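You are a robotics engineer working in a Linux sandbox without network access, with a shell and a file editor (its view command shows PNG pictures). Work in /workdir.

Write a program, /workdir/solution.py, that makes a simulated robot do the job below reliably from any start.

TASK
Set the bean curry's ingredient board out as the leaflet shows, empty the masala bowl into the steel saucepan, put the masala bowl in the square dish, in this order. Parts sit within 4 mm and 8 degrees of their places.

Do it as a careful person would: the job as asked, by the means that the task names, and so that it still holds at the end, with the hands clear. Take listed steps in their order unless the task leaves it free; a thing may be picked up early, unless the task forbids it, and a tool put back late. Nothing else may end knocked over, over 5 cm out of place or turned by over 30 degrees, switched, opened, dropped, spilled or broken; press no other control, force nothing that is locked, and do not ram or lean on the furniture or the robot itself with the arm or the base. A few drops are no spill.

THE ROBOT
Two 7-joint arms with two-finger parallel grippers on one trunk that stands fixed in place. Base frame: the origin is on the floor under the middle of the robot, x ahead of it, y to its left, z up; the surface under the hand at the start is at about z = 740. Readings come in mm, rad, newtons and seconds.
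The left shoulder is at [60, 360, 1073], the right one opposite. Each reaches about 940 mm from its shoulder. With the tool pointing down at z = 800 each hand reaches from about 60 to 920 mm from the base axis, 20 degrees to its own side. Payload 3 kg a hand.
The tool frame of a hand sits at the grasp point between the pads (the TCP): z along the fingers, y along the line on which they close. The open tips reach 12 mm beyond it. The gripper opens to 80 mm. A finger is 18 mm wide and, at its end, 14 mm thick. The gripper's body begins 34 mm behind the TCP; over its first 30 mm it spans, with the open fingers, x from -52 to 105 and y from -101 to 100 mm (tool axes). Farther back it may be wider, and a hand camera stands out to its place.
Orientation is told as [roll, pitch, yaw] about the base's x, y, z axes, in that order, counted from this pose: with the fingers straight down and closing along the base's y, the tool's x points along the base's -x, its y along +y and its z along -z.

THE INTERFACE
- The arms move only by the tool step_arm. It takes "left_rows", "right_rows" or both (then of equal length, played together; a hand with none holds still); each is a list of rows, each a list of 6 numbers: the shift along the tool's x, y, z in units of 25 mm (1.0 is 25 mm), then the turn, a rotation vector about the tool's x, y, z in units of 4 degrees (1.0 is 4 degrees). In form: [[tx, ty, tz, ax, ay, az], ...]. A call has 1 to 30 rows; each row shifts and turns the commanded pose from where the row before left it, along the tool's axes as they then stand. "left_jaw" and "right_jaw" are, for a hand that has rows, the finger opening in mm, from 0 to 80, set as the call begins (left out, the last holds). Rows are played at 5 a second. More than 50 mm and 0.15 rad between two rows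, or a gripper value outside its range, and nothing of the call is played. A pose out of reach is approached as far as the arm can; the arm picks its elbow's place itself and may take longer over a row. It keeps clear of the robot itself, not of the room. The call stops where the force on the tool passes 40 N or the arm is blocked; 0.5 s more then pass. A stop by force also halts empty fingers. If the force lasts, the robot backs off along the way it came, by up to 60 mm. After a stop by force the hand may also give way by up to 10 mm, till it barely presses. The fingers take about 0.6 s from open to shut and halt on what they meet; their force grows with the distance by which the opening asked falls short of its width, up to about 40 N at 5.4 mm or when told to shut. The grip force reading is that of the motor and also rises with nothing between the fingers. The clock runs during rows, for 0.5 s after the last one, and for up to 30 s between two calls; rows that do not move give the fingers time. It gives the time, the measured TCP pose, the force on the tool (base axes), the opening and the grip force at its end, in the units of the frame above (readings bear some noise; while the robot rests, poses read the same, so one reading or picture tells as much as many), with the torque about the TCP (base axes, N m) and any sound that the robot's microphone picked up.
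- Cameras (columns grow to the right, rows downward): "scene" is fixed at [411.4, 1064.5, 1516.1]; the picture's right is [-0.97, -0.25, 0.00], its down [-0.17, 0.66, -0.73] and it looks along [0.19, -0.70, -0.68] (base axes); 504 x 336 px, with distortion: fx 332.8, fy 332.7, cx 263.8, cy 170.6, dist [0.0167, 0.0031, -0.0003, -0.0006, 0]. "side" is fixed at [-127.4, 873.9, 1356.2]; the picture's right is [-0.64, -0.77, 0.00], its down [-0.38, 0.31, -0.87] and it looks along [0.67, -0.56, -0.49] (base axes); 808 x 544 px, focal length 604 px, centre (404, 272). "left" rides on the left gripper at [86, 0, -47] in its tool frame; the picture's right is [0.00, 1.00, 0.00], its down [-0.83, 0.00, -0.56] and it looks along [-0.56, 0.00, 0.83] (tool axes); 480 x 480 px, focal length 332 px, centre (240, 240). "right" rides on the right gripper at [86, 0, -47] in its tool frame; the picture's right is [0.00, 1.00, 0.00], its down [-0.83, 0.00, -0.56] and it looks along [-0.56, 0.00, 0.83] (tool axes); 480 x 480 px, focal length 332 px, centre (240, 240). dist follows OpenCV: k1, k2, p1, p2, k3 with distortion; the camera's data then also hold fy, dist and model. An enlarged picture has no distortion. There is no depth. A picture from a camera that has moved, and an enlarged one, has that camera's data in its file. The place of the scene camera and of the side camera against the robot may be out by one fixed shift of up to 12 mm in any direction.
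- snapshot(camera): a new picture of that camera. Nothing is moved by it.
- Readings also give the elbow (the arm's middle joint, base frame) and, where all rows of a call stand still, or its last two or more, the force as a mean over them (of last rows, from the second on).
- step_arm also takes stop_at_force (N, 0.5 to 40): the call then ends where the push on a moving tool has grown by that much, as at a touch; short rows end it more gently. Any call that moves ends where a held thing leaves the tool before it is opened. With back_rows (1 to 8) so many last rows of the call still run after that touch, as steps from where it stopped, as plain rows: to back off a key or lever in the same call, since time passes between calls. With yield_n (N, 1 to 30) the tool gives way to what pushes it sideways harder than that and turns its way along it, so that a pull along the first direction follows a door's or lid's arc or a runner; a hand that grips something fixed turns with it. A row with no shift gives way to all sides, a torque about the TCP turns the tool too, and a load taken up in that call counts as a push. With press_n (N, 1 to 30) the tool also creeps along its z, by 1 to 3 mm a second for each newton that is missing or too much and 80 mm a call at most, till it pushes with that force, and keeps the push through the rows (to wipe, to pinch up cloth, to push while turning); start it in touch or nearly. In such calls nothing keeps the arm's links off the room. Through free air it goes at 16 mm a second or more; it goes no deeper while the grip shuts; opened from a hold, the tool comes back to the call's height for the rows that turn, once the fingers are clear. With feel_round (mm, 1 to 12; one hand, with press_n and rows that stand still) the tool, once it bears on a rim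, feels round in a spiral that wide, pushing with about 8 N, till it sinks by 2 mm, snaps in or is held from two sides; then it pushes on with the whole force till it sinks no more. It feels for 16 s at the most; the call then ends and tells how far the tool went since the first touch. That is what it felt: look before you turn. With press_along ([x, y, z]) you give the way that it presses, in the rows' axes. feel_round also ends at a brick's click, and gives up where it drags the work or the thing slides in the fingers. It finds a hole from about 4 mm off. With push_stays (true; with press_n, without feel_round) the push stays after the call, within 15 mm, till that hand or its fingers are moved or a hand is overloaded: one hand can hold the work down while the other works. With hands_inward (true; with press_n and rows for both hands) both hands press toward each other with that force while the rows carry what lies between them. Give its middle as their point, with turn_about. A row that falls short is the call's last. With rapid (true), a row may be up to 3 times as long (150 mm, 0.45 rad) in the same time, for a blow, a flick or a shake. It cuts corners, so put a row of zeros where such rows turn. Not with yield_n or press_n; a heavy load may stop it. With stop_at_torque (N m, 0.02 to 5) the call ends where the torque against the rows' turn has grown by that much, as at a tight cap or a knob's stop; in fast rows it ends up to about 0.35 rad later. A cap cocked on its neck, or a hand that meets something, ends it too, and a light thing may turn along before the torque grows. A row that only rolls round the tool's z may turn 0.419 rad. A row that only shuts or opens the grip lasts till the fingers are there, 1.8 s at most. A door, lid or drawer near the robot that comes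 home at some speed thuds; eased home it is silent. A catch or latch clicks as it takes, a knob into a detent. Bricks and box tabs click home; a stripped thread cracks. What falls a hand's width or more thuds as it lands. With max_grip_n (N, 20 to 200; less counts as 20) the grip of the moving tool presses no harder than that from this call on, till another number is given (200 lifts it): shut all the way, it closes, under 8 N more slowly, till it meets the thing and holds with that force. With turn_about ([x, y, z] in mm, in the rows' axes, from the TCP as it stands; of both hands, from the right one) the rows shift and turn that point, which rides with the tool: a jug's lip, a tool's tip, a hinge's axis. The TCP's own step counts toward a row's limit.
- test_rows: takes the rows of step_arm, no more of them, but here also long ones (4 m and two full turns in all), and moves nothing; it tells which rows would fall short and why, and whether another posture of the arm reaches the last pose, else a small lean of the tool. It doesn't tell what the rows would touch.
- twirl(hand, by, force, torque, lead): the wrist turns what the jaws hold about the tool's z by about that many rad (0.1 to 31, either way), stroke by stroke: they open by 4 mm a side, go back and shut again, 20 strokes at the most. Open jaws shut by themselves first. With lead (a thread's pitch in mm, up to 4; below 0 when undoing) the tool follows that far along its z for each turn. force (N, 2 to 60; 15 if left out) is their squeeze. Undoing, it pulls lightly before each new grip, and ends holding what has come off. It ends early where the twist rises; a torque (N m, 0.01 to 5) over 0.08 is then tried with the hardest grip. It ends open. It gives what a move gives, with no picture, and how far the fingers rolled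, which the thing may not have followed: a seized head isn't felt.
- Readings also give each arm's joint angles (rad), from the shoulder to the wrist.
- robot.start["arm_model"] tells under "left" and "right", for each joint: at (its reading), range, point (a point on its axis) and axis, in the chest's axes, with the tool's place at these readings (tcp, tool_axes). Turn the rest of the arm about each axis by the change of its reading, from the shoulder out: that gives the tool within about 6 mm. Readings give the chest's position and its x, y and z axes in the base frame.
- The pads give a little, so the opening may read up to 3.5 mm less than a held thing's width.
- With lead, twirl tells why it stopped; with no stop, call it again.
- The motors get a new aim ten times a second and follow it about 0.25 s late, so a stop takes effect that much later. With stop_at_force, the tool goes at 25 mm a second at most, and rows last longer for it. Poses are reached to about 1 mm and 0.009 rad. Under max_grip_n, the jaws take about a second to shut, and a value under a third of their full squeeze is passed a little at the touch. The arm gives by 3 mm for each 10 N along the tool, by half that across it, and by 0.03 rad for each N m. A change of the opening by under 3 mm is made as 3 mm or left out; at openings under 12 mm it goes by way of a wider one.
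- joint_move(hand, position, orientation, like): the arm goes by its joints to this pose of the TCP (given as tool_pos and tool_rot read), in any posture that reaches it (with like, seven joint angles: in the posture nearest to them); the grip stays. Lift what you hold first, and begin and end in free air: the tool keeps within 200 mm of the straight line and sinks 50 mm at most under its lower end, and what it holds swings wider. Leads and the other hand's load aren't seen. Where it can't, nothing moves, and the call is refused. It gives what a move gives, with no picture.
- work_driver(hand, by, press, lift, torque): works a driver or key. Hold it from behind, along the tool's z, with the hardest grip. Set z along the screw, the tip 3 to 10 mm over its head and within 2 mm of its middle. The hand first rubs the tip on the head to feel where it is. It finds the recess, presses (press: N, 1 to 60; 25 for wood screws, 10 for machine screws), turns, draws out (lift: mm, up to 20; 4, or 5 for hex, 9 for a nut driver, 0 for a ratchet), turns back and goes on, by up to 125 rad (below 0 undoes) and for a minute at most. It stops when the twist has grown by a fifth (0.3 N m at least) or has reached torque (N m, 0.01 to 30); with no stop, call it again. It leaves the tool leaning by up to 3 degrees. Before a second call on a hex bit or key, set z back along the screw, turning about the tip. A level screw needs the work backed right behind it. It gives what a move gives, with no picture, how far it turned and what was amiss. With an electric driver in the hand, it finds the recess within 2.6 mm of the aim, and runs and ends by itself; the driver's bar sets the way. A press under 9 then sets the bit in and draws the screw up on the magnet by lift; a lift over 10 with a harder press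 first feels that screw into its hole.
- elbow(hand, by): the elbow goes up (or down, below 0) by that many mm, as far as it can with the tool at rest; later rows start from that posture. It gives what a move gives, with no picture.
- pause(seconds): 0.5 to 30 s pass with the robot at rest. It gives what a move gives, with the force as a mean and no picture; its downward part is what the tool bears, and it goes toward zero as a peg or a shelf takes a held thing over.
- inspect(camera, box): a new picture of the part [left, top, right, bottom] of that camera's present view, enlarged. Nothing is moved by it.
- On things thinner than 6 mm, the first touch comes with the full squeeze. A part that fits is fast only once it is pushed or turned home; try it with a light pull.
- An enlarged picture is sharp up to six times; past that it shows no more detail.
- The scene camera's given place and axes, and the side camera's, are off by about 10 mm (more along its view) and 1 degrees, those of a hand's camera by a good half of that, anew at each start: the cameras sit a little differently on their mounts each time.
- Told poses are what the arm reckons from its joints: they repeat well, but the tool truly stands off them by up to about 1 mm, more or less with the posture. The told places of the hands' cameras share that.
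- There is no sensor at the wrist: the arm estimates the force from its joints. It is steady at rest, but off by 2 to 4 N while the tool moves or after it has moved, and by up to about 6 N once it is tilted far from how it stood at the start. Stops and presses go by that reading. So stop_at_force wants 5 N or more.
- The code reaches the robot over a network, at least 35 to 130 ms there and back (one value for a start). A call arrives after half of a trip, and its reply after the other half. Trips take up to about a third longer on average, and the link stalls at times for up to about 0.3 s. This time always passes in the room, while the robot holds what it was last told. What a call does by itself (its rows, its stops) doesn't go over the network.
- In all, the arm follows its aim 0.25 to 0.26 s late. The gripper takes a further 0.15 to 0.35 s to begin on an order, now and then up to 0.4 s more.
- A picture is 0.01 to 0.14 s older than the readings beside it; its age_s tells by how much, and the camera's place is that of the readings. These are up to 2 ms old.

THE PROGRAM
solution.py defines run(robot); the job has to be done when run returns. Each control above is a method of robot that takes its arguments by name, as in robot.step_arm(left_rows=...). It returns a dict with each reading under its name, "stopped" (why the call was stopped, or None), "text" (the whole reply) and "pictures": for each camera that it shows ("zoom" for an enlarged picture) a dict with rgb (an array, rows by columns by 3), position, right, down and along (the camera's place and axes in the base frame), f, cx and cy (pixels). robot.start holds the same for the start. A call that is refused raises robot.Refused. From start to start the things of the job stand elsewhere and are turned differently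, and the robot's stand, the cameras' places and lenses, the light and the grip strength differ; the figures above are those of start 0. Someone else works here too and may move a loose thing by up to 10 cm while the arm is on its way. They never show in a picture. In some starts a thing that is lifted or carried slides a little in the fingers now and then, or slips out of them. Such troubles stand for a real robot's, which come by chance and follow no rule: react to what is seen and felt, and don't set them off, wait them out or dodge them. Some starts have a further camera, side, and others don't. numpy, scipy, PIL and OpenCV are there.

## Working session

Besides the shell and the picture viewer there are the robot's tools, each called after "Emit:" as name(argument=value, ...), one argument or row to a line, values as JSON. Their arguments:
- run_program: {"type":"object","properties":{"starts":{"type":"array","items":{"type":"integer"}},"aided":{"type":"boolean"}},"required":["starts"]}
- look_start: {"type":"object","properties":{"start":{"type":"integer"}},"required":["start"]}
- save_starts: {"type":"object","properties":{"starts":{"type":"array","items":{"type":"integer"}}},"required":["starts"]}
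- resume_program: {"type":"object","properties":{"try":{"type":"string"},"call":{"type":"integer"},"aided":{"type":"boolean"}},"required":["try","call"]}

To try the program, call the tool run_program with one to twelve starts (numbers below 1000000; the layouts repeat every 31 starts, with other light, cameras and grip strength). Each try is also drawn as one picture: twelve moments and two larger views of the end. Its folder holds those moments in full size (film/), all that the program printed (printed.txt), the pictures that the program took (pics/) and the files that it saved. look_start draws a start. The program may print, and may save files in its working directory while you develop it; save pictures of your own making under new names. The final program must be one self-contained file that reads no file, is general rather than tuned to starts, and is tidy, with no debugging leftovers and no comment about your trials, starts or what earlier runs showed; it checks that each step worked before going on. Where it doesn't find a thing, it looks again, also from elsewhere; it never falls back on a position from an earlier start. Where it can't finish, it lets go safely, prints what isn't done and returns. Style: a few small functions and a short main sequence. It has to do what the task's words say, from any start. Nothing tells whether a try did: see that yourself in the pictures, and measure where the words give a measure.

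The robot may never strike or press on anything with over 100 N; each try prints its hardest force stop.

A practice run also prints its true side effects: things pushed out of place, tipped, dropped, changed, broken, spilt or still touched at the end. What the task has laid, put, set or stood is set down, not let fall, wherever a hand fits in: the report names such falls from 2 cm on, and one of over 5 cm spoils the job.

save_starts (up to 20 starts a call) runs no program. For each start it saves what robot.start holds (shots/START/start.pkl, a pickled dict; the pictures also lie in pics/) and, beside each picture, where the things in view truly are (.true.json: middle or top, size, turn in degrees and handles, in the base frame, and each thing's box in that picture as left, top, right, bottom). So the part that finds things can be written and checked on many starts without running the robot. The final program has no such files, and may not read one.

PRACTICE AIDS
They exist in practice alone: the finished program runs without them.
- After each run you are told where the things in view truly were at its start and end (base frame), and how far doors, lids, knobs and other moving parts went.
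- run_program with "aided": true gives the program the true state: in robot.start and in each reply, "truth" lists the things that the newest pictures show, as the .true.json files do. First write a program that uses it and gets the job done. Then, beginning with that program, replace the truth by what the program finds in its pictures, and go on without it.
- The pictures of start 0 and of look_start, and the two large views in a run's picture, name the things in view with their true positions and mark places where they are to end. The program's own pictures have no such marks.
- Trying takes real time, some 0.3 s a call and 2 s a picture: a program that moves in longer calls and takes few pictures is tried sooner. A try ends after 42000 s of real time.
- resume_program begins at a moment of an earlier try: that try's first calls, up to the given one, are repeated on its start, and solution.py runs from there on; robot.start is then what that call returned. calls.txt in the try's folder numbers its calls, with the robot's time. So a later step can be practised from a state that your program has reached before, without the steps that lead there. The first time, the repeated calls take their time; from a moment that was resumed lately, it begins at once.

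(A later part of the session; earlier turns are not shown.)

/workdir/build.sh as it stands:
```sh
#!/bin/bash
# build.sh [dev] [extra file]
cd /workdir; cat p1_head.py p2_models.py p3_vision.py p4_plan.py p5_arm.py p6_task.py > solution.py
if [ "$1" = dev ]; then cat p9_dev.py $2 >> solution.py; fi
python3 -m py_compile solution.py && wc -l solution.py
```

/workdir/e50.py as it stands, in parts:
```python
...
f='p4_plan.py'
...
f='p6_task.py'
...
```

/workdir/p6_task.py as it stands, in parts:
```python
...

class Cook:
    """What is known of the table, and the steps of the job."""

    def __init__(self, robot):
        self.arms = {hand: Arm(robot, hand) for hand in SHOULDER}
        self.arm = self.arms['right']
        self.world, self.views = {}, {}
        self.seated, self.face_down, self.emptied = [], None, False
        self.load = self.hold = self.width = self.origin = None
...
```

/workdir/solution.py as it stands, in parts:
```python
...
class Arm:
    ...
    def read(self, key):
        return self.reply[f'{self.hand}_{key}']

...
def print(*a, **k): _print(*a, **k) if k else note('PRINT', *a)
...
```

Emit:
run_program(
  starts=[217,219,193,200,210],
  aided=true,
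)

```text
start 217: the program ran to its end; ended at 440 s after 296 calls; force stops 0; side effects: none; picture: runs/050_start217/film.png
truly, at the start (base frame, mm): ingredient board middle [568.0, 249.0, 749.0], turned -94.0 degrees; curry spoon middle [417.0, 578.0, 747.0], turned 94.0 degrees; oil cruet middle [758.0, 377.0, 797.0], turned -7.0 degrees; pepper grinder middle [775.0, 276.0, 795.0], turned -3.0 degrees; salt cellar middle [790.0, 546.0, 776.0], turned -102.0 degrees; tomato jug middle [797.0, 142.0, 778.0], turned -179.0 degrees; chickpea pot middle [508.0, 506.0, 765.0], turned -135.0 degrees; butter bean pot middle [542.0, 609.0, 765.0], turned -118.0 degrees; baked bean pot middle [648.0, 618.0, 765.0], turned -63.0 degrees; chilli dish middle [757.0, 471.0, 755.0], turned 178.0 degrees; masala bowl middle [654.0, -31.0, 757.0], turned 20.0 degrees; steel saucepan middle [733.0, -226.0, 795.0], turned -19.0 degrees; saucer top [477.0, -164.0, 744.0], turned -99.0 degrees
truly, at the end (base frame, mm): ingredient board middle [568.0, 249.0, 749.0], turned -94.0 degrees; curry spoon middle [482.0, 257.0, 758.0], turned -95.0 degrees; oil cruet middle [661.0, 372.0, 808.0], turned -1.0 degrees; pepper grinder middle [775.0, 276.0, 795.0], turned -3.0 degrees; salt cellar middle [790.0, 546.0, 776.0], turned -102.0 degrees; tomato jug middle [797.0, 142.0, 778.0], turned -179.0 degrees; chickpea pot middle [573.0, 378.0, 776.0], turned -169.0 degrees; butter bean pot middle [567.0, 293.0, 776.0], turned -83.0 degrees; baked bean pot middle [560.0, 206.0, 776.0], turned -67.0 degrees; chilli dish middle [555.0, 120.0, 766.0], turned -156.0 degrees; masala bowl middle [654.0, -31.0, 757.0], turned 20.0 degrees; steel saucepan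 middle [733.0, -226.0, 795.0], turned -19.0 degrees; saucer top [477.0, -164.0, 744.0], turned -99.0 degrees

start 219: the program ran to its end; ended at 387 s after 271 calls; force stops 0; side effects: none; picture: runs/050_start219/film.png
truly, at the start (base frame, mm): ingredient board middle [594.0, 163.0, 749.0], turned -91.0 degrees; curry spoon middle [536.0, 397.0, 747.0], turned -5.0 degrees; oil cruet middle [694.0, 462.0, 797.0], turned 6.0 degrees; pepper grinder middle [494.0, 653.0, 795.0], turned 23.0 degrees; salt cellar middle [490.0, 474.0, 776.0], turned 59.0 degrees; tomato jug middle [788.0, 280.0, 778.0], turned -135.0 degrees; chickpea pot middle [672.0, 556.0, 765.0], turned -120.0 degrees; butter bean pot middle [399.0, 254.0, 765.0], turned 100.0 degrees; baked bean pot middle [795.0, 452.0, 765.0], turned 86.0 degrees; chilli dish middle [555.0, 566.0, 755.0], turned -154.0 degrees; masala bowl middle [501.0, -93.0, 757.0], turned -86.0 degrees; steel saucepan middle [738.0, -172.0, 795.0], turned -19.0 degrees; saucer top [487.0, -261.0, 744.0], turned -68.0 degrees; cork mat middle [677.0, -151.0, 744.0], turned -81.0 degrees
truly, at the end (base frame, mm): ingredient board middle [594.0, 163.0, 749.0], turned -91.0 degrees; curry spoon middle [508.0, 163.0, 758.0], turned -91.0 degrees; oil cruet middle [680.0, 290.0, 808.0], turned 5.0 degrees; pepper grinder middle [494.0, 653.0, 795.0], turned 23.0 degrees; salt cellar middle [490.0, 474.0, 776.0], turned 59.0 degrees; tomato jug middle [788.0, 280.0, 778.0], turned -135.0 degrees; chickpea pot middle [592.0, 292.0, 776.0], turned -112.0 degrees; butter bean pot middle [591.0, 206.0, 776.0], turned 119.0 degrees; baked bean pot middle [588.0, 120.0, 776.0], turned 106.0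 degrees; chilli dish middle [587.0, 35.0, 766.0], turned -135.0 degrees; masala bowl middle [501.0, -93.0, 757.0], turned -86.0 degrees; steel saucepan middle [738.0, -172.0, 795.0], turned -19.0 degrees; saucer top [487.0, -261.0, 744.0], turned -68.0 degrees

start 193: the program ran to its end; ended at 394 s after 269 calls; force stops 0; side effects: none; picture: runs/050_start193/film.png
truly, at the start (base frame, mm): ingredient board middle [544.0, -11.0, 749.0], turned -92.0 degrees; curry spoon middle [420.0, 350.0, 747.0], turned 108.0 degrees; oil cruet middle [565.0, 218.0, 797.0], turned -28.0 degrees; pepper grinder middle [716.0, 253.0, 795.0], turned -119.0 degrees; salt cellar middle [785.0, 27.0, 776.0], turned -158.0 degrees; tomato jug middle [737.0, -159.0, 778.0], turned 94.0 degrees; chickpea pot middle [801.0, 278.0, 765.0], turned 180.0 degrees; butter bean pot middle [567.0, 459.0, 765.0], turned 60.0 degrees; baked bean pot middle [705.0, 371.0, 765.0], turned 86.0 degrees; chilli dish middle [609.0, 348.0, 755.0], turned -40.0 degrees; masala bowl middle [467.0, -284.0, 757.0], turned 8.0 degrees; steel saucepan middle [760.0, -415.0, 795.0], turned -121.0 degrees; saucer top [466.0, -459.0, 744.0], turned -75.0 degrees
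truly, at the end (base frame, mm): ingredient board middle [544.0, -11.0, 749.0], turned -92.0 degrees; curry spoon middle [458.0, -7.0, 758.0], turned -92.0 degrees; oil cruet middle [632.0, 115.0, 808.0], turned -40.0 degrees; pepper grinder middle [716.0, 253.0, 795.0], turned -119.0 degrees; salt cellar middle [785.0, 27.0, 776.0], turned -158.0 degrees; tomato jug middle [737.0, -159.0, 778.0], turned 94.0 degrees; chickpea pot middle [545.0, 119.0, 776.0], turned -162.0 degrees; butter bean pot middle [542.0, 33.0, 776.0], turned 88.0 degrees; baked bean pot middle [538.0, -53.0, 776.0], turned 84.0 degrees; chilli dish middle [535.0, -139.0, 766.0], turned -42.0 degrees; masala bowl middle [467.0, -284.0, 757.0], turned 8.0 degrees; steel saucepan middle [760.0, -415.0, 795.0], turned -121.0 degrees; saucer top [466.0, -459.0, 744.0], turned -75.0 degrees; square dish middle [466.0, -459.0, 746.0], turned -75.0 degrees

start 200: the program ran to its end; ended at 490 s after 320 calls; force stops 0; side effects: none; picture: runs/050_start200/film.png
truly, at the start (base frame, mm): ingredient board middle [630.0, 120.0, 749.0], turned -91.0 degrees; curry spoon middle [624.0, 345.0, 747.0], turned 0.0 degrees; oil cruet middle [809.0, 285.0, 797.0], turned -177.0 degrees; pepper grinder middle [461.0, 227.0, 795.0], turned 93.0 degrees; salt cellar middle [803.0, 533.0, 776.0], turned 149.0 degrees; tomato jug middle [837.0, -45.0, 778.0], turned -145.0 degrees; chickpea pot middle [823.0, 430.0, 765.0], turned 156.0 degrees; butter bean pot middle [629.0, 430.0, 765.0], turned -99.0 degrees; baked bean pot middle [840.0, 138.0, 765.0], turned 20.0 degrees; chilli dish middle [533.0, 428.0, 755.0], turned -58.0 degrees; masala bowl middle [581.0, -117.0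, 757.0], turned -86.0 degrees; steel saucepan middle [837.0, -285.0, 787.0], turned 10.0 degrees; saucer top [505.0, -273.0, 744.0], turned -94.0 degrees; square dish middle [505.0, -273.0, 746.0], turned -94.0 degrees
truly, at the end (base frame, mm): ingredient board middle [628.0, 120.0, 749.0], turned -91.0 degrees; curry spoon middle [541.0, 120.0, 758.0], turned -91.0 degrees; oil cruet middle [715.0, 246.0, 808.0], turned 161.0 degrees; pepper grinder middle [461.0, 227.0, 795.0], turned 93.0 degrees; salt cellar middle [803.0, 533.0, 776.0], turned 149.0 degrees; tomato jug middle [837.0, -45.0, 778.0], turned -145.0 degrees; chickpea pot middle [627.0, 248.0, 776.0], turned 155.0 degrees; butter bean pot middle [625.0, 162.0, 776.0], turned -150.0 degrees; baked bean pot middle [624.0, 77.0, 776.0], turned 60.0 degrees; chilli dish middle [622.0, -9.0, 766.0], turned -128.0 degrees; masala bowl middle [581.0, -117.0, 757.0], turned -86.0 degrees; steel saucepan middle [837.0, -285.0, 787.0], turned 10.0 degrees; saucer top [505.0, -273.0, 744.0], turned -94.0 degrees

start 210: the program ran to its end; ended at 398 s after 272 calls; force stops 0; side effects: none; picture: runs/050_start210/film.png
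truly, at the start (base frame, mm): ingredient board middle [602.0, 101.0, 749.0], turned -92.0 degrees; curry spoon middle [700.0, 340.0, 747.0], turned 4.0 degrees; oil cruet middle [682.0, 439.0, 797.0], turned 50.0 degrees; pepper grinder middle [841.0, 262.0, 795.0], turned -122.0 degrees; salt cellar middle [831.0, 177.0, 776.0], turned 72.0 degrees; tomato jug middle [805.0, 92.0, 778.0], turned 19.0 degrees; chickpea pot middle [571.0, 534.0, 765.0], turned 173.0 degrees; butter bean pot middle [501.0, 422.0, 765.0], turned -80.0 degrees; baked bean pot middle [791.0, 430.0, 765.0], turned -53.0 degrees; chilli dish middle [761.0, 557.0, 755.0], turned 58.0 degrees; masala bowl middle [532.0, -173.0, 757.0], turned 113.0 degrees; steel saucepan middle [811.0, -313.0, 791.0], turned 8.0 degrees; saucer top [519.0, -309.0, 744.0], turned -91.0 degrees; cork mat middle [710.0, -213.0, 744.0], turned -106.0 degrees; square dish middle [519.0, -309.0, 746.0], turned -91.0 degrees
truly, at the end (base frame, mm): ingredient board middle [602.0, 101.0, 749.0], turned -92.0 degrees; curry spoon middle [516.0, 101.0, 758.0], turned -92.0 degrees; oil cruet middle [691.0, 228.0, 808.0], turned 38.0 degrees; pepper grinder middle [841.0, 262.0, 795.0], turned -122.0 degrees; salt cellar middle [831.0, 177.0, 776.0], turned 72.0 degrees; tomato jug middle [805.0, 92.0, 778.0], turned 19.0 degrees; chickpea pot middle [603.0, 229.0, 776.0], turned 151.0 degrees; butter bean pot middle [600.0, 143.0, 776.0], turned -131.0 degrees; baked bean pot middle [597.0, 58.0, 776.0], turned -75.0 degrees; chilli dish middle [593.0, -28.0, 766.0], turned 55.0 degrees; masala bowl middle [532.0, -173.0, 757.0], turned 113.0 degrees; steel saucepan middle [811.0, -313.0, 791.0], turned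 8.0 degrees; saucer top [519.0, -309.0, 744.0], turned -91.0 degrees
```

```bash
cd /workdir; for s in 217 219 193 200 210; do echo == $s; grep -A60 'SET baked' runs/050_start$s/notes.txt | grep -E 'pick|pass_on|FORCE|PRINT|detour|GAVE|fit_board|lower|SET spoon' | sed 's/  */ /g; s/\[ /[/g' | cut -c1-130; done
```

```text
== 217
313.3 plan_detour spoon [800. 20. 740. -4. 0.]
333.6 pick spoon left [-90. 0. 14.5 180. 0. ] [-89.8 -0.1 14.1 -180. -0.3] 12.9 18.1
344.5 lower 0.1
378.0 pick spoon right [-40. 0. 17.3 0. -28. ] [-39.7 -0. 16.7 -360. -28. ] 12.9 16.4
397.9 pass_on None left [25.3 -0. 16.7 -360. -28. ] 11.3
415.1 fit_board 49 [568.1 250. -94.1] 0.9 ERR [0.1 1. -0.1]
417.9 fit_board 50 [568.1 250. -94.2] 0.75 ERR [0.1 1. -0.2]
421.0 lower 0.3
429.0 fit_board 51 [567.8 249.6 -94. ] 1.0 ERR [-0.2 0.6 0. ]
429.0 PRINT Trouble: did not get the spoon to the right place
433.6 fit_board 52 [567.8 250.2 -94. ] 1.0 ERR [-0.2 1.2 0. ]
433.6 SET spoon [482. 257. 758. -95. 177.] [480.8 254.9 751. -94.2 0. ]
440.0 PRINT Done.
== 219
327.0 pick spoon left [0. 0. 15.9 180. -10. ] [0.1 0. 15.9 -540. -9.9] 12.2 25.2
345.8 pass_on None right [-100. 0. 15.9 -540. -9.9] 12.7
362.1 fit_board 47 [595.2 163.1 -91.4] 1.0 ERR [1.2 0.1 -0.4]
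364.7 fit_board 48 [595.4 163.1 -91.2] 0.87 ERR [1.4 0.1 -0.2]
367.9 lower -0.1
376.1 fit_board 49 [594.9 164.3 -91.3] 0.98 ERR [0.9 1.3 -0.3]
376.1 SET spoon [508. 163. 758. -91. 179.] [507.3 164.6 751. -91.7 0. ]
386.7 PRINT Done.
== 193
338.8 pick spoon left [0. 0. 14.5 180. 0. ] [-0.2 0. 14.6 -180.2 -0. ] 12.4 16.6
355.9 pass_on None right [-100. 0. 14.6 -180.2 -0. ] 13.2
372.4 fit_board 47 [545.2 -9.6 -92. ] 0.73 ERR [1.2 1.4 -0. ]
375.1 fit_board 48 [545.4 -9.6 -92. ] 0.79 ERR [1.4 1.4 -0. ]
378.4 lower 0.1
385.5 fit_board 49 [545.4 -11.1 -92.1] 0.98 ERR [1.4 -0.1 -0.1]
385.5 SET spoon [458. -7. 758. -92. 179.] [458. -9.4 751. -92.5 0. ]
394.3 PRINT Done.
== 200
313.9 plan_detour spoon [760. -140. 740. -0.7 0. ]
341.7 pick spoon left [-90. 0. 15.9 0. -10. ] [-90.2 -0.1 15.4 0. -9.9] 12.6 33.8
352.6 lower 0.4
391.5 pick spoon right [-90. 0. 15.9 0. -10. ] [-90.3 -0.1 16.4 0.1 -9.9] 12.3 33.9
409.6 pass_on None left [-25.3 -0.1 16.4 0.1 -9.9] 12.9
432.5 fit_board 49 [629.6 121. -90.8] 0.95 ERR [-0.4 1. 0.2]
435.2 fit_board 50 [629.7 121. -90.8] 0.93 ERR [-0.3 1. 0.2]
438.4 lower 0.5
445.6 fit_board 51 [629.4 121.2 -90.8] 1.0 ERR [-0.6 1.2 0.2]
445.6 PRINT Trouble: did not get the spoon to the right place
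449.9 fit_board 52 [629.3 121.3 -90.8] 1.0 ERR [-0.7 1.3 0.2]
458.6 pick TROUBLE the hand does not hold the spoon
458.6 PRINT Trouble: the hand does not hold the spoon
466.2 fit_board 53 [628.7 121.3 -91. ] 0.99 ERR [-0.3 1.3 0. ]
475.4 pick TROUBLE the hand does not hold the spoon
475.4 PRINT Trouble: the hand does not hold the spoon
483.3 fit_board 54 [628.1 121.4 -90.8] 0.96 ERR [0.1 1.4 0.2]
483.3 SET spoon [541. 120. 758. -91. 177.] [543.9 124.6 758. -90.7 0. ]
490.2 PRINT Done.
== 210
336.2 pick spoon left [40. 0. 14.5 180. 0. ] [39.4 -0.1 14.1 -180.1 -0.1] 11.0 27.7
353.4 pass_on None right [-100. -0.1 14.1 -180.1 -0.1] 12.7
375.1 fit_board 47 [602.1 100.6 -91.9] 0.89 ERR [0.1 -0.4 0.1]
377.6 fit_board 48 [602.2 100.6 -91.9] 0.9 ERR [0.2 -0.4 0.1]
380.9 lower -0.3
388.3 fit_board 49 [601.4 101.8 -91.8] 1.0 ERR [-0.6 0.8 0.2]
388.3 SET spoon [516. 101. 758. -92. 178.] [517.6 104.4 751. -91.7 0. ]
398.0 PRINT Done.
```

```bash
cd /workdir && ./build.sh && awk 'length>120' solution.py; grep -nE 'TRUTH|note\(|open\(|pickle|practice|trial|hook' solution.py; python3 - <<'E'
import ast,re,builtins
src=open('solution.py').read(); t=ast.parse(src)
defs=[n.name for n in ast.walk(t) if isinstance(n,(ast.FunctionDef,ast.ClassDef))]
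defs+=[x.id for n in t.body if isinstance(n,ast.Assign) for tg in n.targets for x in ast.walk(tg) if isinstance(x,ast.Name)]
print('unused',[d for d in defs if len(re.findall(r'\b'+d+r'\b',src))<2])
import symtable
def walk(s):
    for y in s.get_symbols():
        if y.is_global() and y.is_referenced() and y.get_name() not in G and not hasattr(builtins,y.get_name()): print('undefined',s.get_name(),y.get_name())
    for c in s.get_children(): walk(c)
S=symtable.symtable(src,'s','exec'); G={y.get_name() for y in S.get_symbols() if y.is_assigned() or y.is_imported() or y.is_namespace()}; walk(S)
print('longest',sorted([(n.end_lineno-n.lineno+1,n.name) for n in ast.walk(t) if isinstance(n,ast.FunctionDef)])[-6:])
cls={n.name:{f.name for f in n.body if isinstance(f,ast.FunctionDef)} for n in t.body if isinstance(n,ast.ClassDef)}
cook=src[src.index('class Cook'):]
print('self calls missing',{m for m in re.findall(r'self\.(\w+)\(',cook) if m not in cls['Cook']}, {m for m in re.findall(r'arm\.(\w+)\(',cook) if m not in cls['Arm']})
E
cp solution.py sol_v42.txt; for p in 2 3 4 5 6; do cp p${p}_$(case $p in 2) echo models;; 3) echo vision;; 4) echo plan;; 5) echo arm;; 6) echo task;; esac).py p${p}_v42.txt; done; sed -n '/def lies_plain/,/def pour/p' p6_task.py
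```

```text
1557 solution.py
unused ['run']
longest [(21, 'pick'), (21, 'sight_on_board'), (23, 'calibrate'), (25, 'plan_nudge'), (28, 'look_at'), (30, 'fit_board')]
self calls missing set() set()
    def lies_plain(self, name):
        """Whether the thing rests on the table the right way up."""
        pose, board = self.world[name], self.world['board']
        if name == 'spoon':
            return not (self.face_down or touches_board(name, pose, board))
        return not (pose[4] or over_board(pose, board))

    def shift(self, name, goal, later, pouring=False, spare=None):
        """Stand the thing upright on a free spot from which it can go to the goal when the table is as told."""
        spot, (_, hand, hold) = plan_detour(name, goal, self.all_views(), self.world, later, self.bias,
                                            pouring, name == self.face_down, spare)
        self.pick(name, hand, hold)
        self.origin = spot + self.spin(spot)
        self.set_down(self.origin)
        self.locate(name)

    def nudge(self, name):
        """Slide the thing along with the shut fingers."""
        hand, start, step = plan_nudge(name, self.all_views(), self.world)
        self.use(hand)
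        self.travel(raised(start, 45), 0)
        dragged = name == 'spoon'
        if bool(self.arm.follow(line(self.arm.pose(), raised(start, -12 * dragged), 4), stop_at_force=5)) != dragged:
            raise Trouble(f'the fingers did not get to the {name}')
        force = self.arm.bearing() if dragged else dict(stop_at_force=10)
        self.arm.follow(line(self.arm.pose(), self.arm.pose() + step, 5), **force)
        self.world[name] = resting(name, self.world[name] + step, self.world)
        self.arm.rise(70)

    def make_room(self, name):
        """Get at a thing that no hand can take: move the neighbours that hem it in, or else the thing itself."""
        hull = placed(body(name), self.world[name])
        around = [other for other in PLACES.keys() - {name, *self.seated}
                  if gap(hull, {other: self.world[other]}).min() < 90 and ease(other, self.world) < BLOCKED]
        if around and ease(name, {other: self.world[other] for other in self.world.keys() - around}) < BLOCKED:
            other = min(around, key=lambda other: ease(name, without(self.world, other)))
            self.locate(other)
            self.shift(other, place_of(other, self.world['board']), self.world, spare=name)
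        else:
            self.nudge(name)
        self.locate(name)

    def fetch(self, name, goal, pouring=False):
        """Take the thing so that it can go to the goal, by way of a free spot if need be."""
        for limit in (AWKWARD, BLOCKED, BLOCKED, BLOCKED, BLOCKED):
            pose, passing = self.world[name], name == self.face_down
            cost, hand, hold = next(plan_moves(name, pose, [goal], self.world, self.bias, pouring, passing))
            in_slot = name == 'spoon' and np.linalg.norm((pose - goal)[:2]) + abs(wrapped(pose[3] - goal[3])) < 16
            if cost < limit and (self.lies_plain(name) or in_slot or passing):
                self.pick(name, hand, hold)
                return self.pass_on() if passing else None
            if ease(name, self.world) < BLOCKED:
                self.shift(name, goal, self.world, pouring)
            else:
                self.make_room(name)
        raise Trouble(f'could not bring the {name} within reach')

    def pour(self):
```

Emit:
run_program(
  starts=[224,225,226,227,228,229,230,231,232,233,234,235],
)

```text
start 224: the program ran to its end; ended at 663 s after 427 calls; force stops 0; side effects: none; picture: runs/051_start224/film.png
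truly, at the start (base frame, mm): ingredient board middle [544.0, -11.0, 749.0], turned -92.0 degrees; curry spoon middle [420.0, 350.0, 747.0], turned 108.0 degrees; oil cruet middle [565.0, 218.0, 797.0], turned -28.0 degrees; pepper grinder middle [716.0, 253.0, 795.0], turned -119.0 degrees; salt cellar middle [785.0, 27.0, 776.0], turned -158.0 degrees; tomato jug middle [737.0, -159.0, 778.0], turned 94.0 degrees; chickpea pot middle [801.0, 278.0, 765.0], turned 180.0 degrees; butter bean pot middle [567.0, 459.0, 765.0], turned 60.0 degrees; baked bean pot middle [705.0, 371.0, 765.0], turned 86.0 degrees; chilli dish middle [609.0, 348.0, 755.0], turned -40.0 degrees; masala bowl middle [467.0, -284.0, 757.0], turned 8.0 degrees; steel saucepan middle [760.0, -415.0, 795.0], turned -121.0 degrees; saucer top [466.0, -459.0, 744.0], turned -75.0 degrees; cork mat middle [754.0, -314.0, 744.0], turned -98.0 degrees
truly, at the end (base frame, mm): ingredient board middle [544.0, -11.0, 749.0], turned -92.0 degrees; curry spoon middle [459.0, -7.0, 758.0], turned -92.0 degrees; oil cruet middle [633.0, 115.0, 808.0], turned -50.0 degrees; pepper grinder middle [630.0, 33.0, 806.0], turned -141.0 degrees; salt cellar middle [627.0, -44.0, 787.0], turned -120.0 degrees; tomato jug middle [622.0, -143.0, 789.0], turned -91.0 degrees; chickpea pot middle [545.0, 118.0, 776.0], turned 118.0 degrees; butter bean pot middle [543.0, 32.0, 776.0], turned 177.0 degrees; baked bean pot middle [539.0, -54.0, 776.0], turned -17.0 degrees; chilli dish middle [536.0, -140.0, 766.0], turned -42.0 degrees; masala bowl middle [466.0, -458.0, 761.0], turned 8.0 degrees; steel saucepan middle [760.0, -415.0, 795.0], turned -121.0 degrees; saucer top [466.0, -459.0, 744.0], turned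 -75.0 degrees; square dish middle [466.0, -459.0, 746.0], turned -75.0 degrees
Done.

start 225: the program ran to its end; ended at 709 s after 448 calls; force stops 1, the hardest at 40 N; side effects: none; picture: runs/051_start225/film.png
truly, at the start (base frame, mm): ingredient board middle [676.0, -61.0, 749.0], turned -88.0 degrees; curry spoon middle [687.0, 170.0, 747.0], turned -3.0 degrees; oil cruet middle [857.0, 412.0, 797.0], turned -77.0 degrees; pepper grinder middle [888.0, 194.0, 795.0], turned -134.0 degrees; salt cellar middle [866.0, 20.0, 776.0], turned -168.0 degrees; tomato jug middle [898.0, -89.0, 778.0], turned -160.0 degrees; chickpea pot middle [688.0, 462.0, 765.0], turned -36.0 degrees; butter bean pot middle [542.0, 258.0, 765.0], turned -9.0 degrees; baked bean pot middle [836.0, 302.0, 765.0], turned -4.0 degrees; chilli dish middle [681.0, 328.0, 755.0], turned -15.0 degrees; masala bowl middle [553.0, -345.0, 757.0], turned -113.0 degrees; steel saucepan middle [864.0, -492.0, 788.0], turned -74.0 degrees; saucer top [565.0, -466.0, 744.0], turned -96.0 degrees
truly, at the end (base frame, mm): ingredient board middle [676.0, -61.0, 749.0], turned -88.0 degrees; curry spoon middle [591.0, -63.0, 758.0], turned -88.0 degrees; oil cruet middle [757.0, 71.0, 808.0], turned -167.0 degrees; pepper grinder middle [757.0, -12.0, 806.0], turned -133.0 degrees; salt cellar middle [761.0, -89.0, 787.0], turned 70.0 degrees; tomato jug middle [763.0, -189.0, 789.0], turned -90.0 degrees; chickpea pot middle [668.0, 68.0, 776.0], turned -84.0 degrees; butter bean pot middle [672.0, -18.0, 776.0], turned 133.0 degrees; baked bean pot middle [673.0, -104.0, 776.0], turned -12.0 degrees; chilli dish middle [676.0, -190.0, 766.0], turned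 97.0 degrees; masala bowl middle [565.0, -465.0, 761.0], turned -123.0 degrees; steel saucepan middle [864.0, -492.0, 788.0], turned -74.0 degrees; saucer top [565.0, -466.0, 744.0], turned -96.0 degrees; square dish middle [565.0, -466.0, 746.0], turned -96.0 degrees
Trouble: no longer see the salt at the same place
Done.

start 226: the program ran to its end; ended at 646 s after 420 calls; force stops 0; side effects: none; picture: runs/051_start226/film.png
truly, at the start (base frame, mm): ingredient board middle [625.0, 117.0, 749.0], turned -89.0 degrees; curry spoon middle [591.0, 353.0, 747.0], turned 2.0 degrees; oil cruet middle [876.0, 202.0, 797.0], turned 171.0 degrees; pepper grinder middle [485.0, 617.0, 795.0], turned -178.0 degrees; salt cellar middle [655.0, 502.0, 776.0], turned 51.0 degrees; tomato jug middle [850.0, 94.0, 778.0], turned -50.0 degrees; chickpea pot middle [808.0, 293.0, 765.0], turned 149.0 degrees; butter bean pot middle [810.0, 406.0, 765.0], turned 80.0 degrees; baked bean pot middle [598.0, 591.0, 765.0], turned -170.0 degrees; chilli dish middle [506.0, 452.0, 755.0], turned -45.0 degrees; masala bowl middle [554.0, -132.0, 757.0], turned -160.0 degrees; steel saucepan middle [848.0, -326.0, 788.0], turned -65.0 degrees; saucer top [520.0, -258.0, 744.0], turned -85.0 degrees; cork mat middle [728.0, -231.0, 744.0], turned -106.0 degrees; square dish middle [520.0, -258.0, 746.0], turned -85.0 degrees
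truly, at the end (base frame, mm): ingredient board middle [625.0, 117.0, 749.0], turned -89.0 degrees; curry spoon middle [540.0, 115.0, 758.0], turned -89.0 degrees; oil cruet middle [707.0, 249.0, 808.0], turned 94.0 degrees; pepper grinder middle [708.0, 165.0, 806.0], turned 173.0 degrees; salt cellar middle [710.0, 88.0, 787.0], turned -47.0 degrees; tomato jug middle [713.0, -11.0, 789.0], turned -88.0 degrees; chickpea pot middle [619.0, 246.0, 776.0], turned 140.0 degrees; butter bean pot middle [621.0, 159.0, 776.0], turned 96.0 degrees; baked bean pot middle [622.0, 74.0, 776.0], turned -39.0 degrees; chilli dish middle [624.0, -12.0, 766.0], turned -13.0 degrees; masala bowl middle [522.0, -260.0, 761.0], turned -150.0 degrees; steel saucepan middle [848.0, -326.0, 788.0], turned -65.0 degrees; saucer top [520.0, -258.0, 744.0], turned -85.0 degrees
Trouble: no longer see the butter beans at the same place
Done.

start 227: the program ran to its end; ended at 580 s after 401 calls; force stops 0; side effects: none; picture: runs/051_start227/film.png
truly, at the start (base frame, mm): ingredient board middle [651.0, 149.0, 749.0], turned -89.0 degrees; curry spoon middle [632.0, 383.0, 747.0], turned -3.0 degrees; oil cruet middle [824.0, 313.0, 797.0], turned 2.0 degrees; pepper grinder middle [570.0, 455.0, 795.0], turned -94.0 degrees; salt cellar middle [525.0, 634.0, 776.0], turned -12.0 degrees; tomato jug middle [844.0, 116.0, 778.0], turned -104.0 degrees; chickpea pot middle [630.0, 550.0, 765.0], turned -90.0 degrees; butter bean pot middle [706.0, 502.0, 765.0], turned -93.0 degrees; baked bean pot middle [823.0, 489.0, 765.0], turned 100.0 degrees; chilli dish middle [517.0, 556.0, 755.0], turned -57.0 degrees; masala bowl middle [550.0, -103.0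, 757.0], turned 28.0 degrees; steel saucepan middle [827.0, -180.0, 795.0], turned -12.0 degrees; saucer top [528.0, -237.0, 744.0], turned -106.0 degrees
truly, at the end (base frame, mm): ingredient board middle [651.0, 149.0, 749.0], turned -89.0 degrees; curry spoon middle [564.0, 145.0, 758.0], turned -88.0 degrees; oil cruet middle [732.0, 279.0, 808.0], turned -16.0 degrees; pepper grinder middle [735.0, 198.0, 806.0], turned -92.0 degrees; salt cellar middle [735.0, 121.0, 787.0], turned -21.0 degrees; tomato jug middle [737.0, 21.0, 789.0], turned -91.0 degrees; chickpea pot middle [644.0, 277.0, 776.0], turned -178.0 degrees; butter bean pot middle [646.0, 192.0, 776.0], turned -82.0 degrees; baked bean pot middle [648.0, 106.0, 776.0], turned 142.0 degrees; chilli dish middle [649.0, 20.0, 766.0], turned 116.0 degrees; masala bowl middle [530.0, -237.0, 761.0], turned 19.0 degrees; steel saucepan middle [827.0, -180.0, 795.0], turned -12.0 degrees; saucer top [528.0, -237.0, 744.0], turned -106.0 degrees
Done.

start 228: the program ran to its end; ended at 628 s after 420 calls; force stops 0; side effects: none; picture: runs/051_start228/film.png
truly, at the start (base frame, mm): ingredient board middle [599.0, 19.0, 749.0], turned -92.0 degrees; curry spoon middle [626.0, 238.0, 747.0], turned 0.0 degrees; oil cruet middle [800.0, 250.0, 797.0], turned 111.0 degrees; pepper grinder middle [690.0, 512.0, 795.0], turned -146.0 degrees; salt cellar middle [817.0, 395.0, 776.0], turned -149.0 degrees; tomato jug middle [826.0, -80.0, 778.0], turned 11.0 degrees; chickpea pot middle [617.0, 409.0, 765.0], turned 165.0 degrees; butter bean pot middle [509.0, 355.0, 765.0], turned -49.0 degrees; baked bean pot middle [555.0, 535.0, 765.0], turned 148.0 degrees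; chilli dish middle [634.0, 318.0, 755.0], turned -121.0 degrees; masala bowl middle [492.0, -252.0, 757.0], turned -154.0 degrees; steel saucepan middle [787.0, -347.0, 792.0], turned -89.0 degrees; saucer top [523.0, -368.0, 744.0], turned -97.0 degrees
truly, at the end (base frame, mm): ingredient board middle [599.0, 18.0, 749.0], turned -92.0 degrees; curry spoon middle [512.0, 21.0, 758.0], turned -93.0 degrees; oil cruet middle [688.0, 145.0, 808.0], turned 129.0 degrees; pepper grinder middle [685.0, 61.0, 806.0], turned -179.0 degrees; salt cellar middle [681.0, -16.0, 787.0], turned -141.0 degrees; tomato jug middle [676.0, -114.0, 789.0], turned -93.0 degrees; chickpea pot middle [599.0, 148.0, 776.0], turned -118.0 degrees; butter bean pot middle [597.0, 62.0, 776.0], turned -82.0 degrees; baked bean pot middle [592.0, -24.0, 776.0], turned 5.0 degrees; chilli dish middle [589.0, -110.0, 766.0], turned -102.0 degrees; masala bowl middle [523.0, -366.0, 761.0], turned 166.0 degrees; steel saucepan middle [787.0, -347.0, 792.0], turned -89.0 degrees; saucer top [523.0, -368.0, 744.0], turned -97.0 degrees; square dish middle [523.0, -368.0, 746.0], turned -97.0 degrees
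Trouble: the hand did not get down round the pepper
Done.

start 229: the program ran to its end; ended at 611 s after 411 calls; force stops 0; side effects: none; picture: runs/051_start229/film.png
truly, at the start (base frame, mm): ingredient board middle [639.0, 10.0, 749.0], turned -95.0 degrees; curry spoon middle [626.0, 238.0, 747.0], turned 0.0 degrees; oil cruet middle [819.0, -13.0, 797.0], turned -152.0 degrees; pepper grinder middle [675.0, 480.0, 795.0], turned -17.0 degrees; salt cellar middle [573.0, 390.0, 776.0], turned -114.0 degrees; tomato jug middle [864.0, -137.0, 778.0], turned -33.0 degrees; chickpea pot middle [854.0, 284.0, 765.0], turned 141.0 degrees; butter bean pot middle [589.0, 312.0, 765.0], turned -104.0 degrees; baked bean pot middle [723.0, 321.0, 765.0], turned 65.0 degrees; chilli dish middle [836.0, 417.0, 755.0], turned 46.0 degrees; masala bowl middle [522.0, -250.0, 757.0], turned 78.0 degrees; steel saucepan middle [897.0, -371.0, 788.0], turned -33.0 degrees; saucer top [570.0, -417.0, 744.0], turned -80.0 degrees
truly, at the end (base frame, mm): ingredient board middle [639.0, 10.0, 749.0], turned -95.0 degrees; curry spoon middle [553.0, 19.0, 758.0], turned -95.0 degrees; oil cruet middle [733.0, 133.0, 808.0], turned 123.0 degrees; pepper grinder middle [726.0, 49.0, 806.0], turned -62.0 degrees; salt cellar middle [721.0, -28.0, 787.0], turned -118.0 degrees; tomato jug middle [712.0, -127.0, 789.0], turned -94.0 degrees; chickpea pot middle [645.0, 140.0, 776.0], turned 66.0 degrees; butter bean pot middle [639.0, 53.0, 776.0], turned 2.0 degrees; baked bean pot middle [632.0, -32.0, 776.0], turned -140.0 degrees; chilli dish middle [623.0, -118.0, 766.0], turned 52.0 degrees; masala bowl middle [571.0, -418.0, 761.0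], turned 78.0 degrees; steel saucepan middle [897.0, -371.0, 788.0], turned -33.0 degrees; saucer top [570.0, -417.0, 744.0], turned -80.0 degrees; square dish middle [570.0, -417.0, 746.0], turned -80.0 degrees
Done.

start 230: the program ran to its end; ended at 728 s after 474 calls; force stops 0; side effects: none; picture: runs/051_start230/film.png
truly, at the start (base frame, mm): ingredient board middle [516.0, 111.0, 749.0], turned -95.0 degrees; curry spoon middle [526.0, 338.0, 747.0], turned 0.0 degrees; oil cruet middle [616.0, 418.0, 797.0], turned 130.0 degrees; pepper grinder middle [534.0, 419.0, 795.0], turned -177.0 degrees; salt cellar middle [707.0, 503.0, 776.0], turned -94.0 degrees; tomato jug middle [751.0, -4.0, 778.0], turned -35.0 degrees; chickpea pot middle [473.0, 505.0, 765.0], turned -175.0 degrees; butter bean pot middle [415.0, 414.0, 765.0], turned 68.0 degrees; baked bean pot middle [737.0, 364.0, 765.0], turned -64.0 degrees; chilli dish middle [475.0, 608.0, 755.0], turned 63.0 degrees; masala bowl middle [374.0, -145.0, 757.0], turned -96.0 degrees; steel saucepan middle [674.0, -247.0, 798.0], turned 176.0 degrees; saucer top [443.0, -254.0, 744.0], turned -103.0 degrees; cork mat middle [633.0, -221.0, 744.0], turned -101.0 degrees
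truly, at the end (base frame, mm): ingredient board middle [516.0, 111.0, 749.0], turned -95.0 degrees; curry spoon middle [430.0, 118.0, 758.0], turned -95.0 degrees; oil cruet middle [611.0, 232.0, 808.0], turned 104.0 degrees; pepper grinder middle [604.0, 151.0, 806.0], turned -129.0 degrees; salt cellar middle [597.0, 73.0, 787.0], turned -69.0 degrees; tomato jug middle [587.0, -26.0, 789.0], turned -96.0 degrees; chickpea pot middle [524.0, 240.0, 776.0], turned -120.0 degrees; butter bean pot middle [515.0, 155.0, 776.0], turned -138.0 degrees; baked bean pot middle [509.0, 69.0, 776.0], turned -19.0 degrees; chilli dish middle [500.0, -17.0, 766.0], turned 68.0 degrees; masala bowl middle [444.0, -255.0, 761.0], turned 34.0 degrees; steel saucepan middle [674.0, -247.0, 798.0], turned 176.0 degrees; saucer top [443.0, -254.0, 744.0], turned -103.0 degrees
Trouble: the left arm did not get there (stopped in row 4 (left hand): the held thing left the tool; the commanded pose is now the measured one)
Done.

start 231: the program ran to its end; ended at 652 s after 421 calls; force stops 0; side effects: none; picture: runs/051_start231/film.png
truly, at the start (base frame, mm): ingredient board middle [630.0, 120.0, 749.0], turned -91.0 degrees; curry spoon middle [624.0, 345.0, 747.0], turned 0.0 degrees; oil cruet middle [809.0, 285.0, 797.0], turned -177.0 degrees; pepper grinder middle [461.0, 227.0, 795.0], turned 93.0 degrees; salt cellar middle [803.0, 533.0, 776.0], turned 149.0 degrees; tomato jug middle [837.0, -45.0, 778.0], turned -145.0 degrees; chickpea pot middle [823.0, 430.0, 765.0], turned 156.0 degrees; butter bean pot middle [629.0, 430.0, 765.0], turned -99.0 degrees; baked bean pot middle [840.0, 138.0, 765.0], turned 20.0 degrees; chilli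 dish middle [533.0, 428.0, 755.0], turned -58.0 degrees; masala bowl middle [581.0, -117.0, 757.0], turned -86.0 degrees; steel saucepan middle [837.0, -285.0, 787.0], turned 10.0 degrees; saucer top [505.0, -273.0, 744.0], turned -94.0 degrees
truly, at the end (base frame, mm): ingredient board middle [630.0, 120.0, 749.0], turned -91.0 degrees; curry spoon middle [543.0, 121.0, 758.0], turned -91.0 degrees; oil cruet middle [717.0, 249.0, 808.0], turned -178.0 degrees; pepper grinder middle [714.0, 166.0, 806.0], turned 92.0 degrees; salt cellar middle [713.0, 88.0, 787.0], turned 148.0 degrees; tomato jug middle [713.0, -12.0, 789.0], turned -92.0 degrees; chickpea pot middle [628.0, 250.0, 776.0], turned 126.0 degrees; butter bean pot middle [627.0, 164.0, 776.0], turned -100.0 degrees; baked bean pot middle [625.0, 77.0, 776.0], turned 49.0 degrees; chilli dish middle [624.0, -8.0, 766.0], turned 1.0 degrees; masala bowl middle [506.0, -274.0, 761.0], turned -85.0 degrees; steel saucepan middle [837.0, -285.0, 787.0], turned 10.0 degrees; saucer top [505.0, -273.0, 744.0], turned -94.0 degrees
Trouble: no longer see the jug at the same place
Done.

start 232: the program ran to its end; ended at 605 s after 409 calls; force stops 0; side effects: none; picture: runs/051_start232/film.png
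truly, at the start (base frame, mm): ingredient board middle [636.0, 60.0, 749.0], turned -90.0 degrees; curry spoon middle [612.0, 287.0, 747.0], turned 3.0 degrees; oil cruet middle [802.0, 291.0, 797.0], turned 92.0 degrees; pepper grinder middle [660.0, 501.0, 795.0], turned -81.0 degrees; salt cellar middle [833.0, 366.0, 776.0], turned -34.0 degrees; tomato jug middle [813.0, -18.0, 778.0], turned -105.0 degrees; chickpea pot middle [829.0, 176.0, 765.0], turned -38.0 degrees; butter bean pot middle [522.0, 363.0, 765.0], turned -9.0 degrees; baked bean pot middle [782.0, 473.0, 765.0], turned -82.0 degrees; chilli dish middle [633.0, 408.0, 755.0], turned -25.0 degrees; masala bowl middle [547.0, -235.0, 757.0], turned -122.0 degrees; steel saucepan middle [811.0, -276.0, 795.0], turned -27.0 degrees; saucer top [555.0, -350.0, 744.0], turned -90.0 degrees; square dish middle [555.0, -350.0, 746.0], turned -90.0 degrees
truly, at the end (base frame, mm): ingredient board middle [636.0, 60.0, 749.0], turned -90.0 degrees; curry spoon middle [550.0, 59.0, 758.0], turned -90.0 degrees; oil cruet middle [721.0, 189.0, 808.0], turned 91.0 degrees; pepper grinder middle [720.0, 106.0, 806.0], turned -91.0 degrees; salt cellar middle [720.0, 30.0, 787.0], turned -14.0 degrees; tomato jug middle [721.0, -70.0, 789.0], turned -90.0 degrees; chickpea pot middle [632.0, 189.0, 776.0], turned 92.0 degrees; butter bean pot middle [633.0, 103.0, 776.0], turned -10.0 degrees; baked bean pot middle [632.0, 17.0, 776.0], turned -91.0 degrees; chilli dish middle [632.0, -69.0, 766.0], turned -4.0 degrees; masala bowl middle [556.0, -349.0, 761.0], turned -171.0 degrees; steel saucepan middle [811.0, -276.0, 795.0], turned -27.0 degrees; saucer top [555.0, -350.0, 744.0], turned -90.0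 degrees
Done.

start 233: the program ran to its end; ended at 644 s after 436 calls; force stops 0; side effects: none; picture: runs/051_start233/film.png
truly, at the start (base frame, mm): ingredient board middle [646.0, 66.0, 749.0], turned -89.0 degrees; curry spoon middle [626.0, 288.0, 747.0], turned 0.0 degrees; oil cruet middle [795.0, 346.0, 797.0], turned -73.0 degrees; pepper grinder middle [484.0, 25.0, 795.0], turned 0.0 degrees; salt cellar middle [713.0, 348.0, 776.0], turned -22.0 degrees; tomato jug middle [824.0, 127.0, 778.0], turned 87.0 degrees; chickpea pot middle [620.0, 529.0, 765.0], turned -93.0 degrees; butter bean pot middle [516.0, 514.0, 765.0], turned -154.0 degrees; baked bean pot middle [860.0, 467.0, 765.0], turned 68.0 degrees; chilli dish middle [619.0, 447.0, 755.0], turned 95.0 degrees; masala bowl middle [568.0, -219.0, 757.0], turned -91.0 degrees; steel saucepan middle [850.0, -320.0, 789.0], turned -4.0 degrees; saucer top [539.0, -359.0, 744.0], turned -69.0 degrees; cork mat middle [747.0, -239.0, 744.0], turned -76.0 degrees; square dish middle [539.0, -359.0, 746.0], turned -69.0 degrees
truly, at the end (base frame, mm): ingredient board middle [646.0, 66.0, 749.0], turned -89.0 degrees; curry spoon middle [560.0, 64.0, 758.0], turned -89.0 degrees; oil cruet middle [728.0, 197.0, 808.0], turned -82.0 degrees; pepper grinder middle [729.0, 115.0, 806.0], turned -9.0 degrees; salt cellar middle [732.0, 37.0, 787.0], turned 10.0 degrees; tomato jug middle [734.0, -61.0, 789.0], turned -88.0 degrees; chickpea pot middle [639.0, 195.0, 776.0], turned -92.0 degrees; butter bean pot middle [641.0, 110.0, 776.0], turned -153.0 degrees; baked bean pot middle [644.0, 23.0, 776.0], turned 102.0 degrees; chilli dish middle [645.0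, -63.0, 766.0], turned 126.0 degrees; masala bowl middle [539.0, -359.0, 761.0], turned -111.0 degrees; steel saucepan middle [850.0, -320.0, 789.0], turned -4.0 degrees; saucer top [539.0, -359.0, 744.0], turned -69.0 degrees; square dish middle [539.0, -359.0, 746.0], turned -69.0 degrees
Trouble: the board is no longer where it was
Done.

start 234: the program ran to its end; ended at 698 s after 448 calls; force stops 0; side effects: none; picture: runs/051_start234/film.png
truly, at the start (base frame, mm): ingredient board middle [541.0, 5.0, 749.0], turned -92.0 degrees; curry spoon middle [600.0, 238.0, 747.0], turned 0.0 degrees; oil cruet middle [755.0, -32.0, 797.0], turned -49.0 degrees; pepper grinder middle [447.0, 415.0, 795.0], turned 87.0 degrees; salt cellar middle [850.0, 347.0, 776.0], turned 42.0 degrees; tomato jug middle [770.0, 71.0, 778.0], turned 165.0 degrees; chickpea pot middle [794.0, 159.0, 765.0], turned -82.0 degrees; butter bean pot middle [460.0, 326.0, 765.0], turned -104.0 degrees; baked bean pot middle [643.0, 313.0, 765.0], turned -75.0 degrees; chilli dish middle [599.0, 473.0, 755.0], turned 95.0 degrees; masala bowl middle [437.0, -244.0, 757.0], turned -64.0 degrees; steel saucepan middle [841.0, -371.0, 787.0], turned -15.0 degrees; saucer top [514.0, -386.0, 744.0], turned -80.0 degrees; cork mat middle [702.0, -305.0, 744.0], turned -78.0 degrees; square dish middle [514.0, -386.0, 746.0], turned -80.0 degrees
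truly, at the end (base frame, mm): ingredient board middle [541.0, 5.0, 749.0], turned -92.0 degrees; curry spoon middle [455.0, 7.0, 758.0], turned -92.0 degrees; oil cruet middle [629.0, 132.0, 808.0], turned -141.0 degrees; pepper grinder middle [628.0, 49.0, 806.0], turned 45.0 degrees; salt cellar middle [624.0, -29.0, 787.0], turned 70.0 degrees; tomato jug middle [621.0, -126.0, 789.0], turned -92.0 degrees; chickpea pot middle [542.0, 134.0, 776.0], turned -104.0 degrees; butter bean pot middle [539.0, 48.0, 776.0], turned -46.0 degrees; baked bean pot middle [536.0, -38.0, 776.0], turned 73.0 degrees; chilli dish middle [533.0, -124.0, 766.0], turned 144.0 degrees; masala bowl middle [514.0, -385.0, 761.0], turned -125.0 degrees; steel saucepan middle [841.0, -371.0, 787.0], turned -15.0 degrees; saucer top [514.0, -386.0, 744.0], turned -80.0 degrees; square dish middle [514.0, -386.0, 746.0], turned -80.0 degrees
Trouble: no longer see the jug at the same place
Done.

start 235: the program ran to its end; ended at 572 s after 405 calls; force stops 0; side effects: none; picture: runs/051_start235/film.png
truly, at the start (base frame, mm): ingredient board middle [516.0, 116.0, 749.0], turned -92.0 degrees; curry spoon middle [526.0, 338.0, 747.0], turned 0.0 degrees; oil cruet middle [690.0, 288.0, 797.0], turned -165.0 degrees; pepper grinder middle [737.0, 167.0, 795.0], turned -175.0 degrees; salt cellar middle [715.0, 424.0, 776.0], turned 170.0 degrees; tomato jug middle [745.0, 30.0, 778.0], turned 7.0 degrees; chickpea pot middle [505.0, 550.0, 765.0], turned -24.0 degrees; butter bean pot middle [430.0, 426.0, 765.0], turned 154.0 degrees; baked bean pot middle [591.0, 479.0, 765.0], turned -8.0 degrees; chilli dish middle [404.0, 556.0, 755.0],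 turned 35.0 degrees; masala bowl middle [417.0, -120.0, 757.0], turned -112.0 degrees; steel saucepan middle [660.0, -246.0, 795.0], turned -22.0 degrees; saucer top [418.0, -276.0, 744.0], turned -104.0 degrees
truly, at the end (base frame, mm): ingredient board middle [516.0, 116.0, 749.0], turned -92.0 degrees; curry spoon middle [429.0, 119.0, 758.0], turned -92.0 degrees; oil cruet middle [604.0, 242.0, 808.0], turned -177.0 degrees; pepper grinder middle [601.0, 161.0, 806.0], turned -176.0 degrees; salt cellar middle [598.0, 83.0, 787.0], turned 69.0 degrees; tomato jug middle [596.0, -16.0, 789.0], turned -91.0 degrees; chickpea pot middle [516.0, 246.0, 776.0], turned -146.0 degrees; butter bean pot middle [513.0, 160.0, 776.0], turned 103.0 degrees; baked bean pot middle [511.0, 74.0, 776.0], turned 160.0 degrees; chilli dish middle [508.0, -12.0, 766.0], turned 123.0 degrees; masala bowl middle [419.0, -277.0, 761.0], turned -142.0 degrees; steel saucepan middle [660.0, -246.0, 795.0], turned -22.0 degrees; saucer top [418.0, -276.0, 744.0], turned -104.0 degrees
Done.
```

```bash
cd /workdir && cmp solution.py sol_v42.txt && echo same; cat chk.py | cut -c1-220 | head -30; ls runs/051_start225 runs/051_start225/film; cat runs/051_start225/printed.txt | head
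```

```text
same
import numpy as np
D={
200:[(630,120,-91),(543,119,758,-91),(716,247,808),(714,166,806),(712,88,787),(712,-12,789,-93),(628,248,776),(626,162,776),(626,77,776),(623,-9,766),(506,-274,761),(505,-273)],
201:[(636,60,-90),(550,59,758,-90),(720,190,808),(719,107,806),(721,30,787),(721,-71,789,-89),(631,189,776),(631,104,776),(632,17,776),(632,-69,766),(559,-352,761),(555,-351)],
202:[(646,66,-89),(559,64,758,-89),(726,197,808),(729,115,806),(731,37,787),(733,-61,789,-88),(638,195,776),(640,109,776),(643,23,776),(645,-63,766),(539,-358,761),(539,-359)],
203:[(541,5,-92),(455,8,758,-92),(630,131,808),(626,49,806),(624,-29,787),(621,-127,789,-92),(542,134,776),(539,49,776),(535,-38,776),(533,-123,766),(515,-385,761),(514,-386)],
204:[(516,116,-92),(430,119,758,-92),(604,244,808),(601,161,806),(600,83,787),(598,-16,789,-91),(516,246,776),(513,159,776),(512,74,776),(509,-13,766),(417,-277,761),(418,-277)],
205:[(565,-61,-87),(480,-64,758,-87),(643,72,808),(648,-10,806),(652,-87,787),(656,-187,789,-87),(556,69,776),(560,-18,776),(564,-104,776),(568,-190,766),(414,-436,761),(414,-435)],
206:[(543,25,-85),(456,18,758,-85),(615,161,808),(622,79,806),(629,1,787),(638,-99,789,-84),(528,153,776),(535,67,776),(542,-19,776),(549,-105,766),(528,-418,761),(528,-421)],
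207:[(586,-40,-90),(499,-41,758,-90),(670,89,808),(670,7,806),(670,-72,787),(671,-171,789,-89),(581,88,776),(581,2,776),(582,-83,776),(581,-169,766),(487,-420,761),(486,-421)],
208:[(559,-58,-86),(472,-65,758,-87),(634,76,808),(639,-4,806),(646,-84,787),(652,-181,789,-86),(546,71,776),(552,-16,776),(557,-102,776),(563,-188,766),(475,-467,761),(474,-468)],
209:[(594,50,-83),(508,39,758,-83),(662,188,808),(672,107,806),(680,29,787),(694,-70,789,-84),(575,176,776),(584,93,776),(594,6,776),(605,-79,766),(495,-377,761),(494,-378)],
210:[(602,101,-92),(516,102,758,-92),(689,227,808),(687,146,806),(686,66,787),(681,-33,789,-91),(602,229,776),(600,143,776),(596,57,776),(594,-27,766),(519,-306,761),(519,-309)],
211:[(586,10,-90),(501,10,758,-90),(669,141,808),(670,57,806),(670,-21,787),(670,-120,789,-91),(582,139,776),(583,53,776),(583,-33,776),(583,-119,766),(470,-343,761),(472,-345)]}
P=[('spoon',0,-86,758),('oil',-129,84,808),('pepper',-47,84,806),('salt',31,84,787),('jug',130,84,789),('chick',-129,-4,776),('butter',-43,-4,776),('baked',43,-4,776),('chilli',129,-4,766)]
for s,v in D.items():
    bx,by,a=v[0]; c,n=np.cos(np.radians(a)),np.sin(np.radians(a))
    e={p[0]:np.hypot(q[0]-bx-c*p[1]+n*p[2],q[1]-by-n*p[1]-c*p[2]) for p,q in zip(P,v[1:10])}
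    w=max(e,key=e.get)
    print(s,f'worst {w} {e[w]:.1f} mm; heights ok {all(p[3]==q[2] for p,q in zip(P,v[1:10]))}; spoon {v[1][3]-a} deg, jug {v[5][3]-a} deg; bowl off dish {np.hypot(v[10][0]-v[11][0],v[10][1]-v[11][1]):.1f} z {v[10][2]}')
runs/051_start225:
calls.txt
film
film.png
pics
printed.txt
solution.py

runs/051_start225/film:
00_0s.png
01_23s.png
02_61s.png
03_87s.png
04_120s.png
05_158s.png
06_234s.png
07_295s.png
08_366s.png
09_459s.png
10_631s.png
11_709s.png
Trouble: no longer see the salt at the same place
Done.
```

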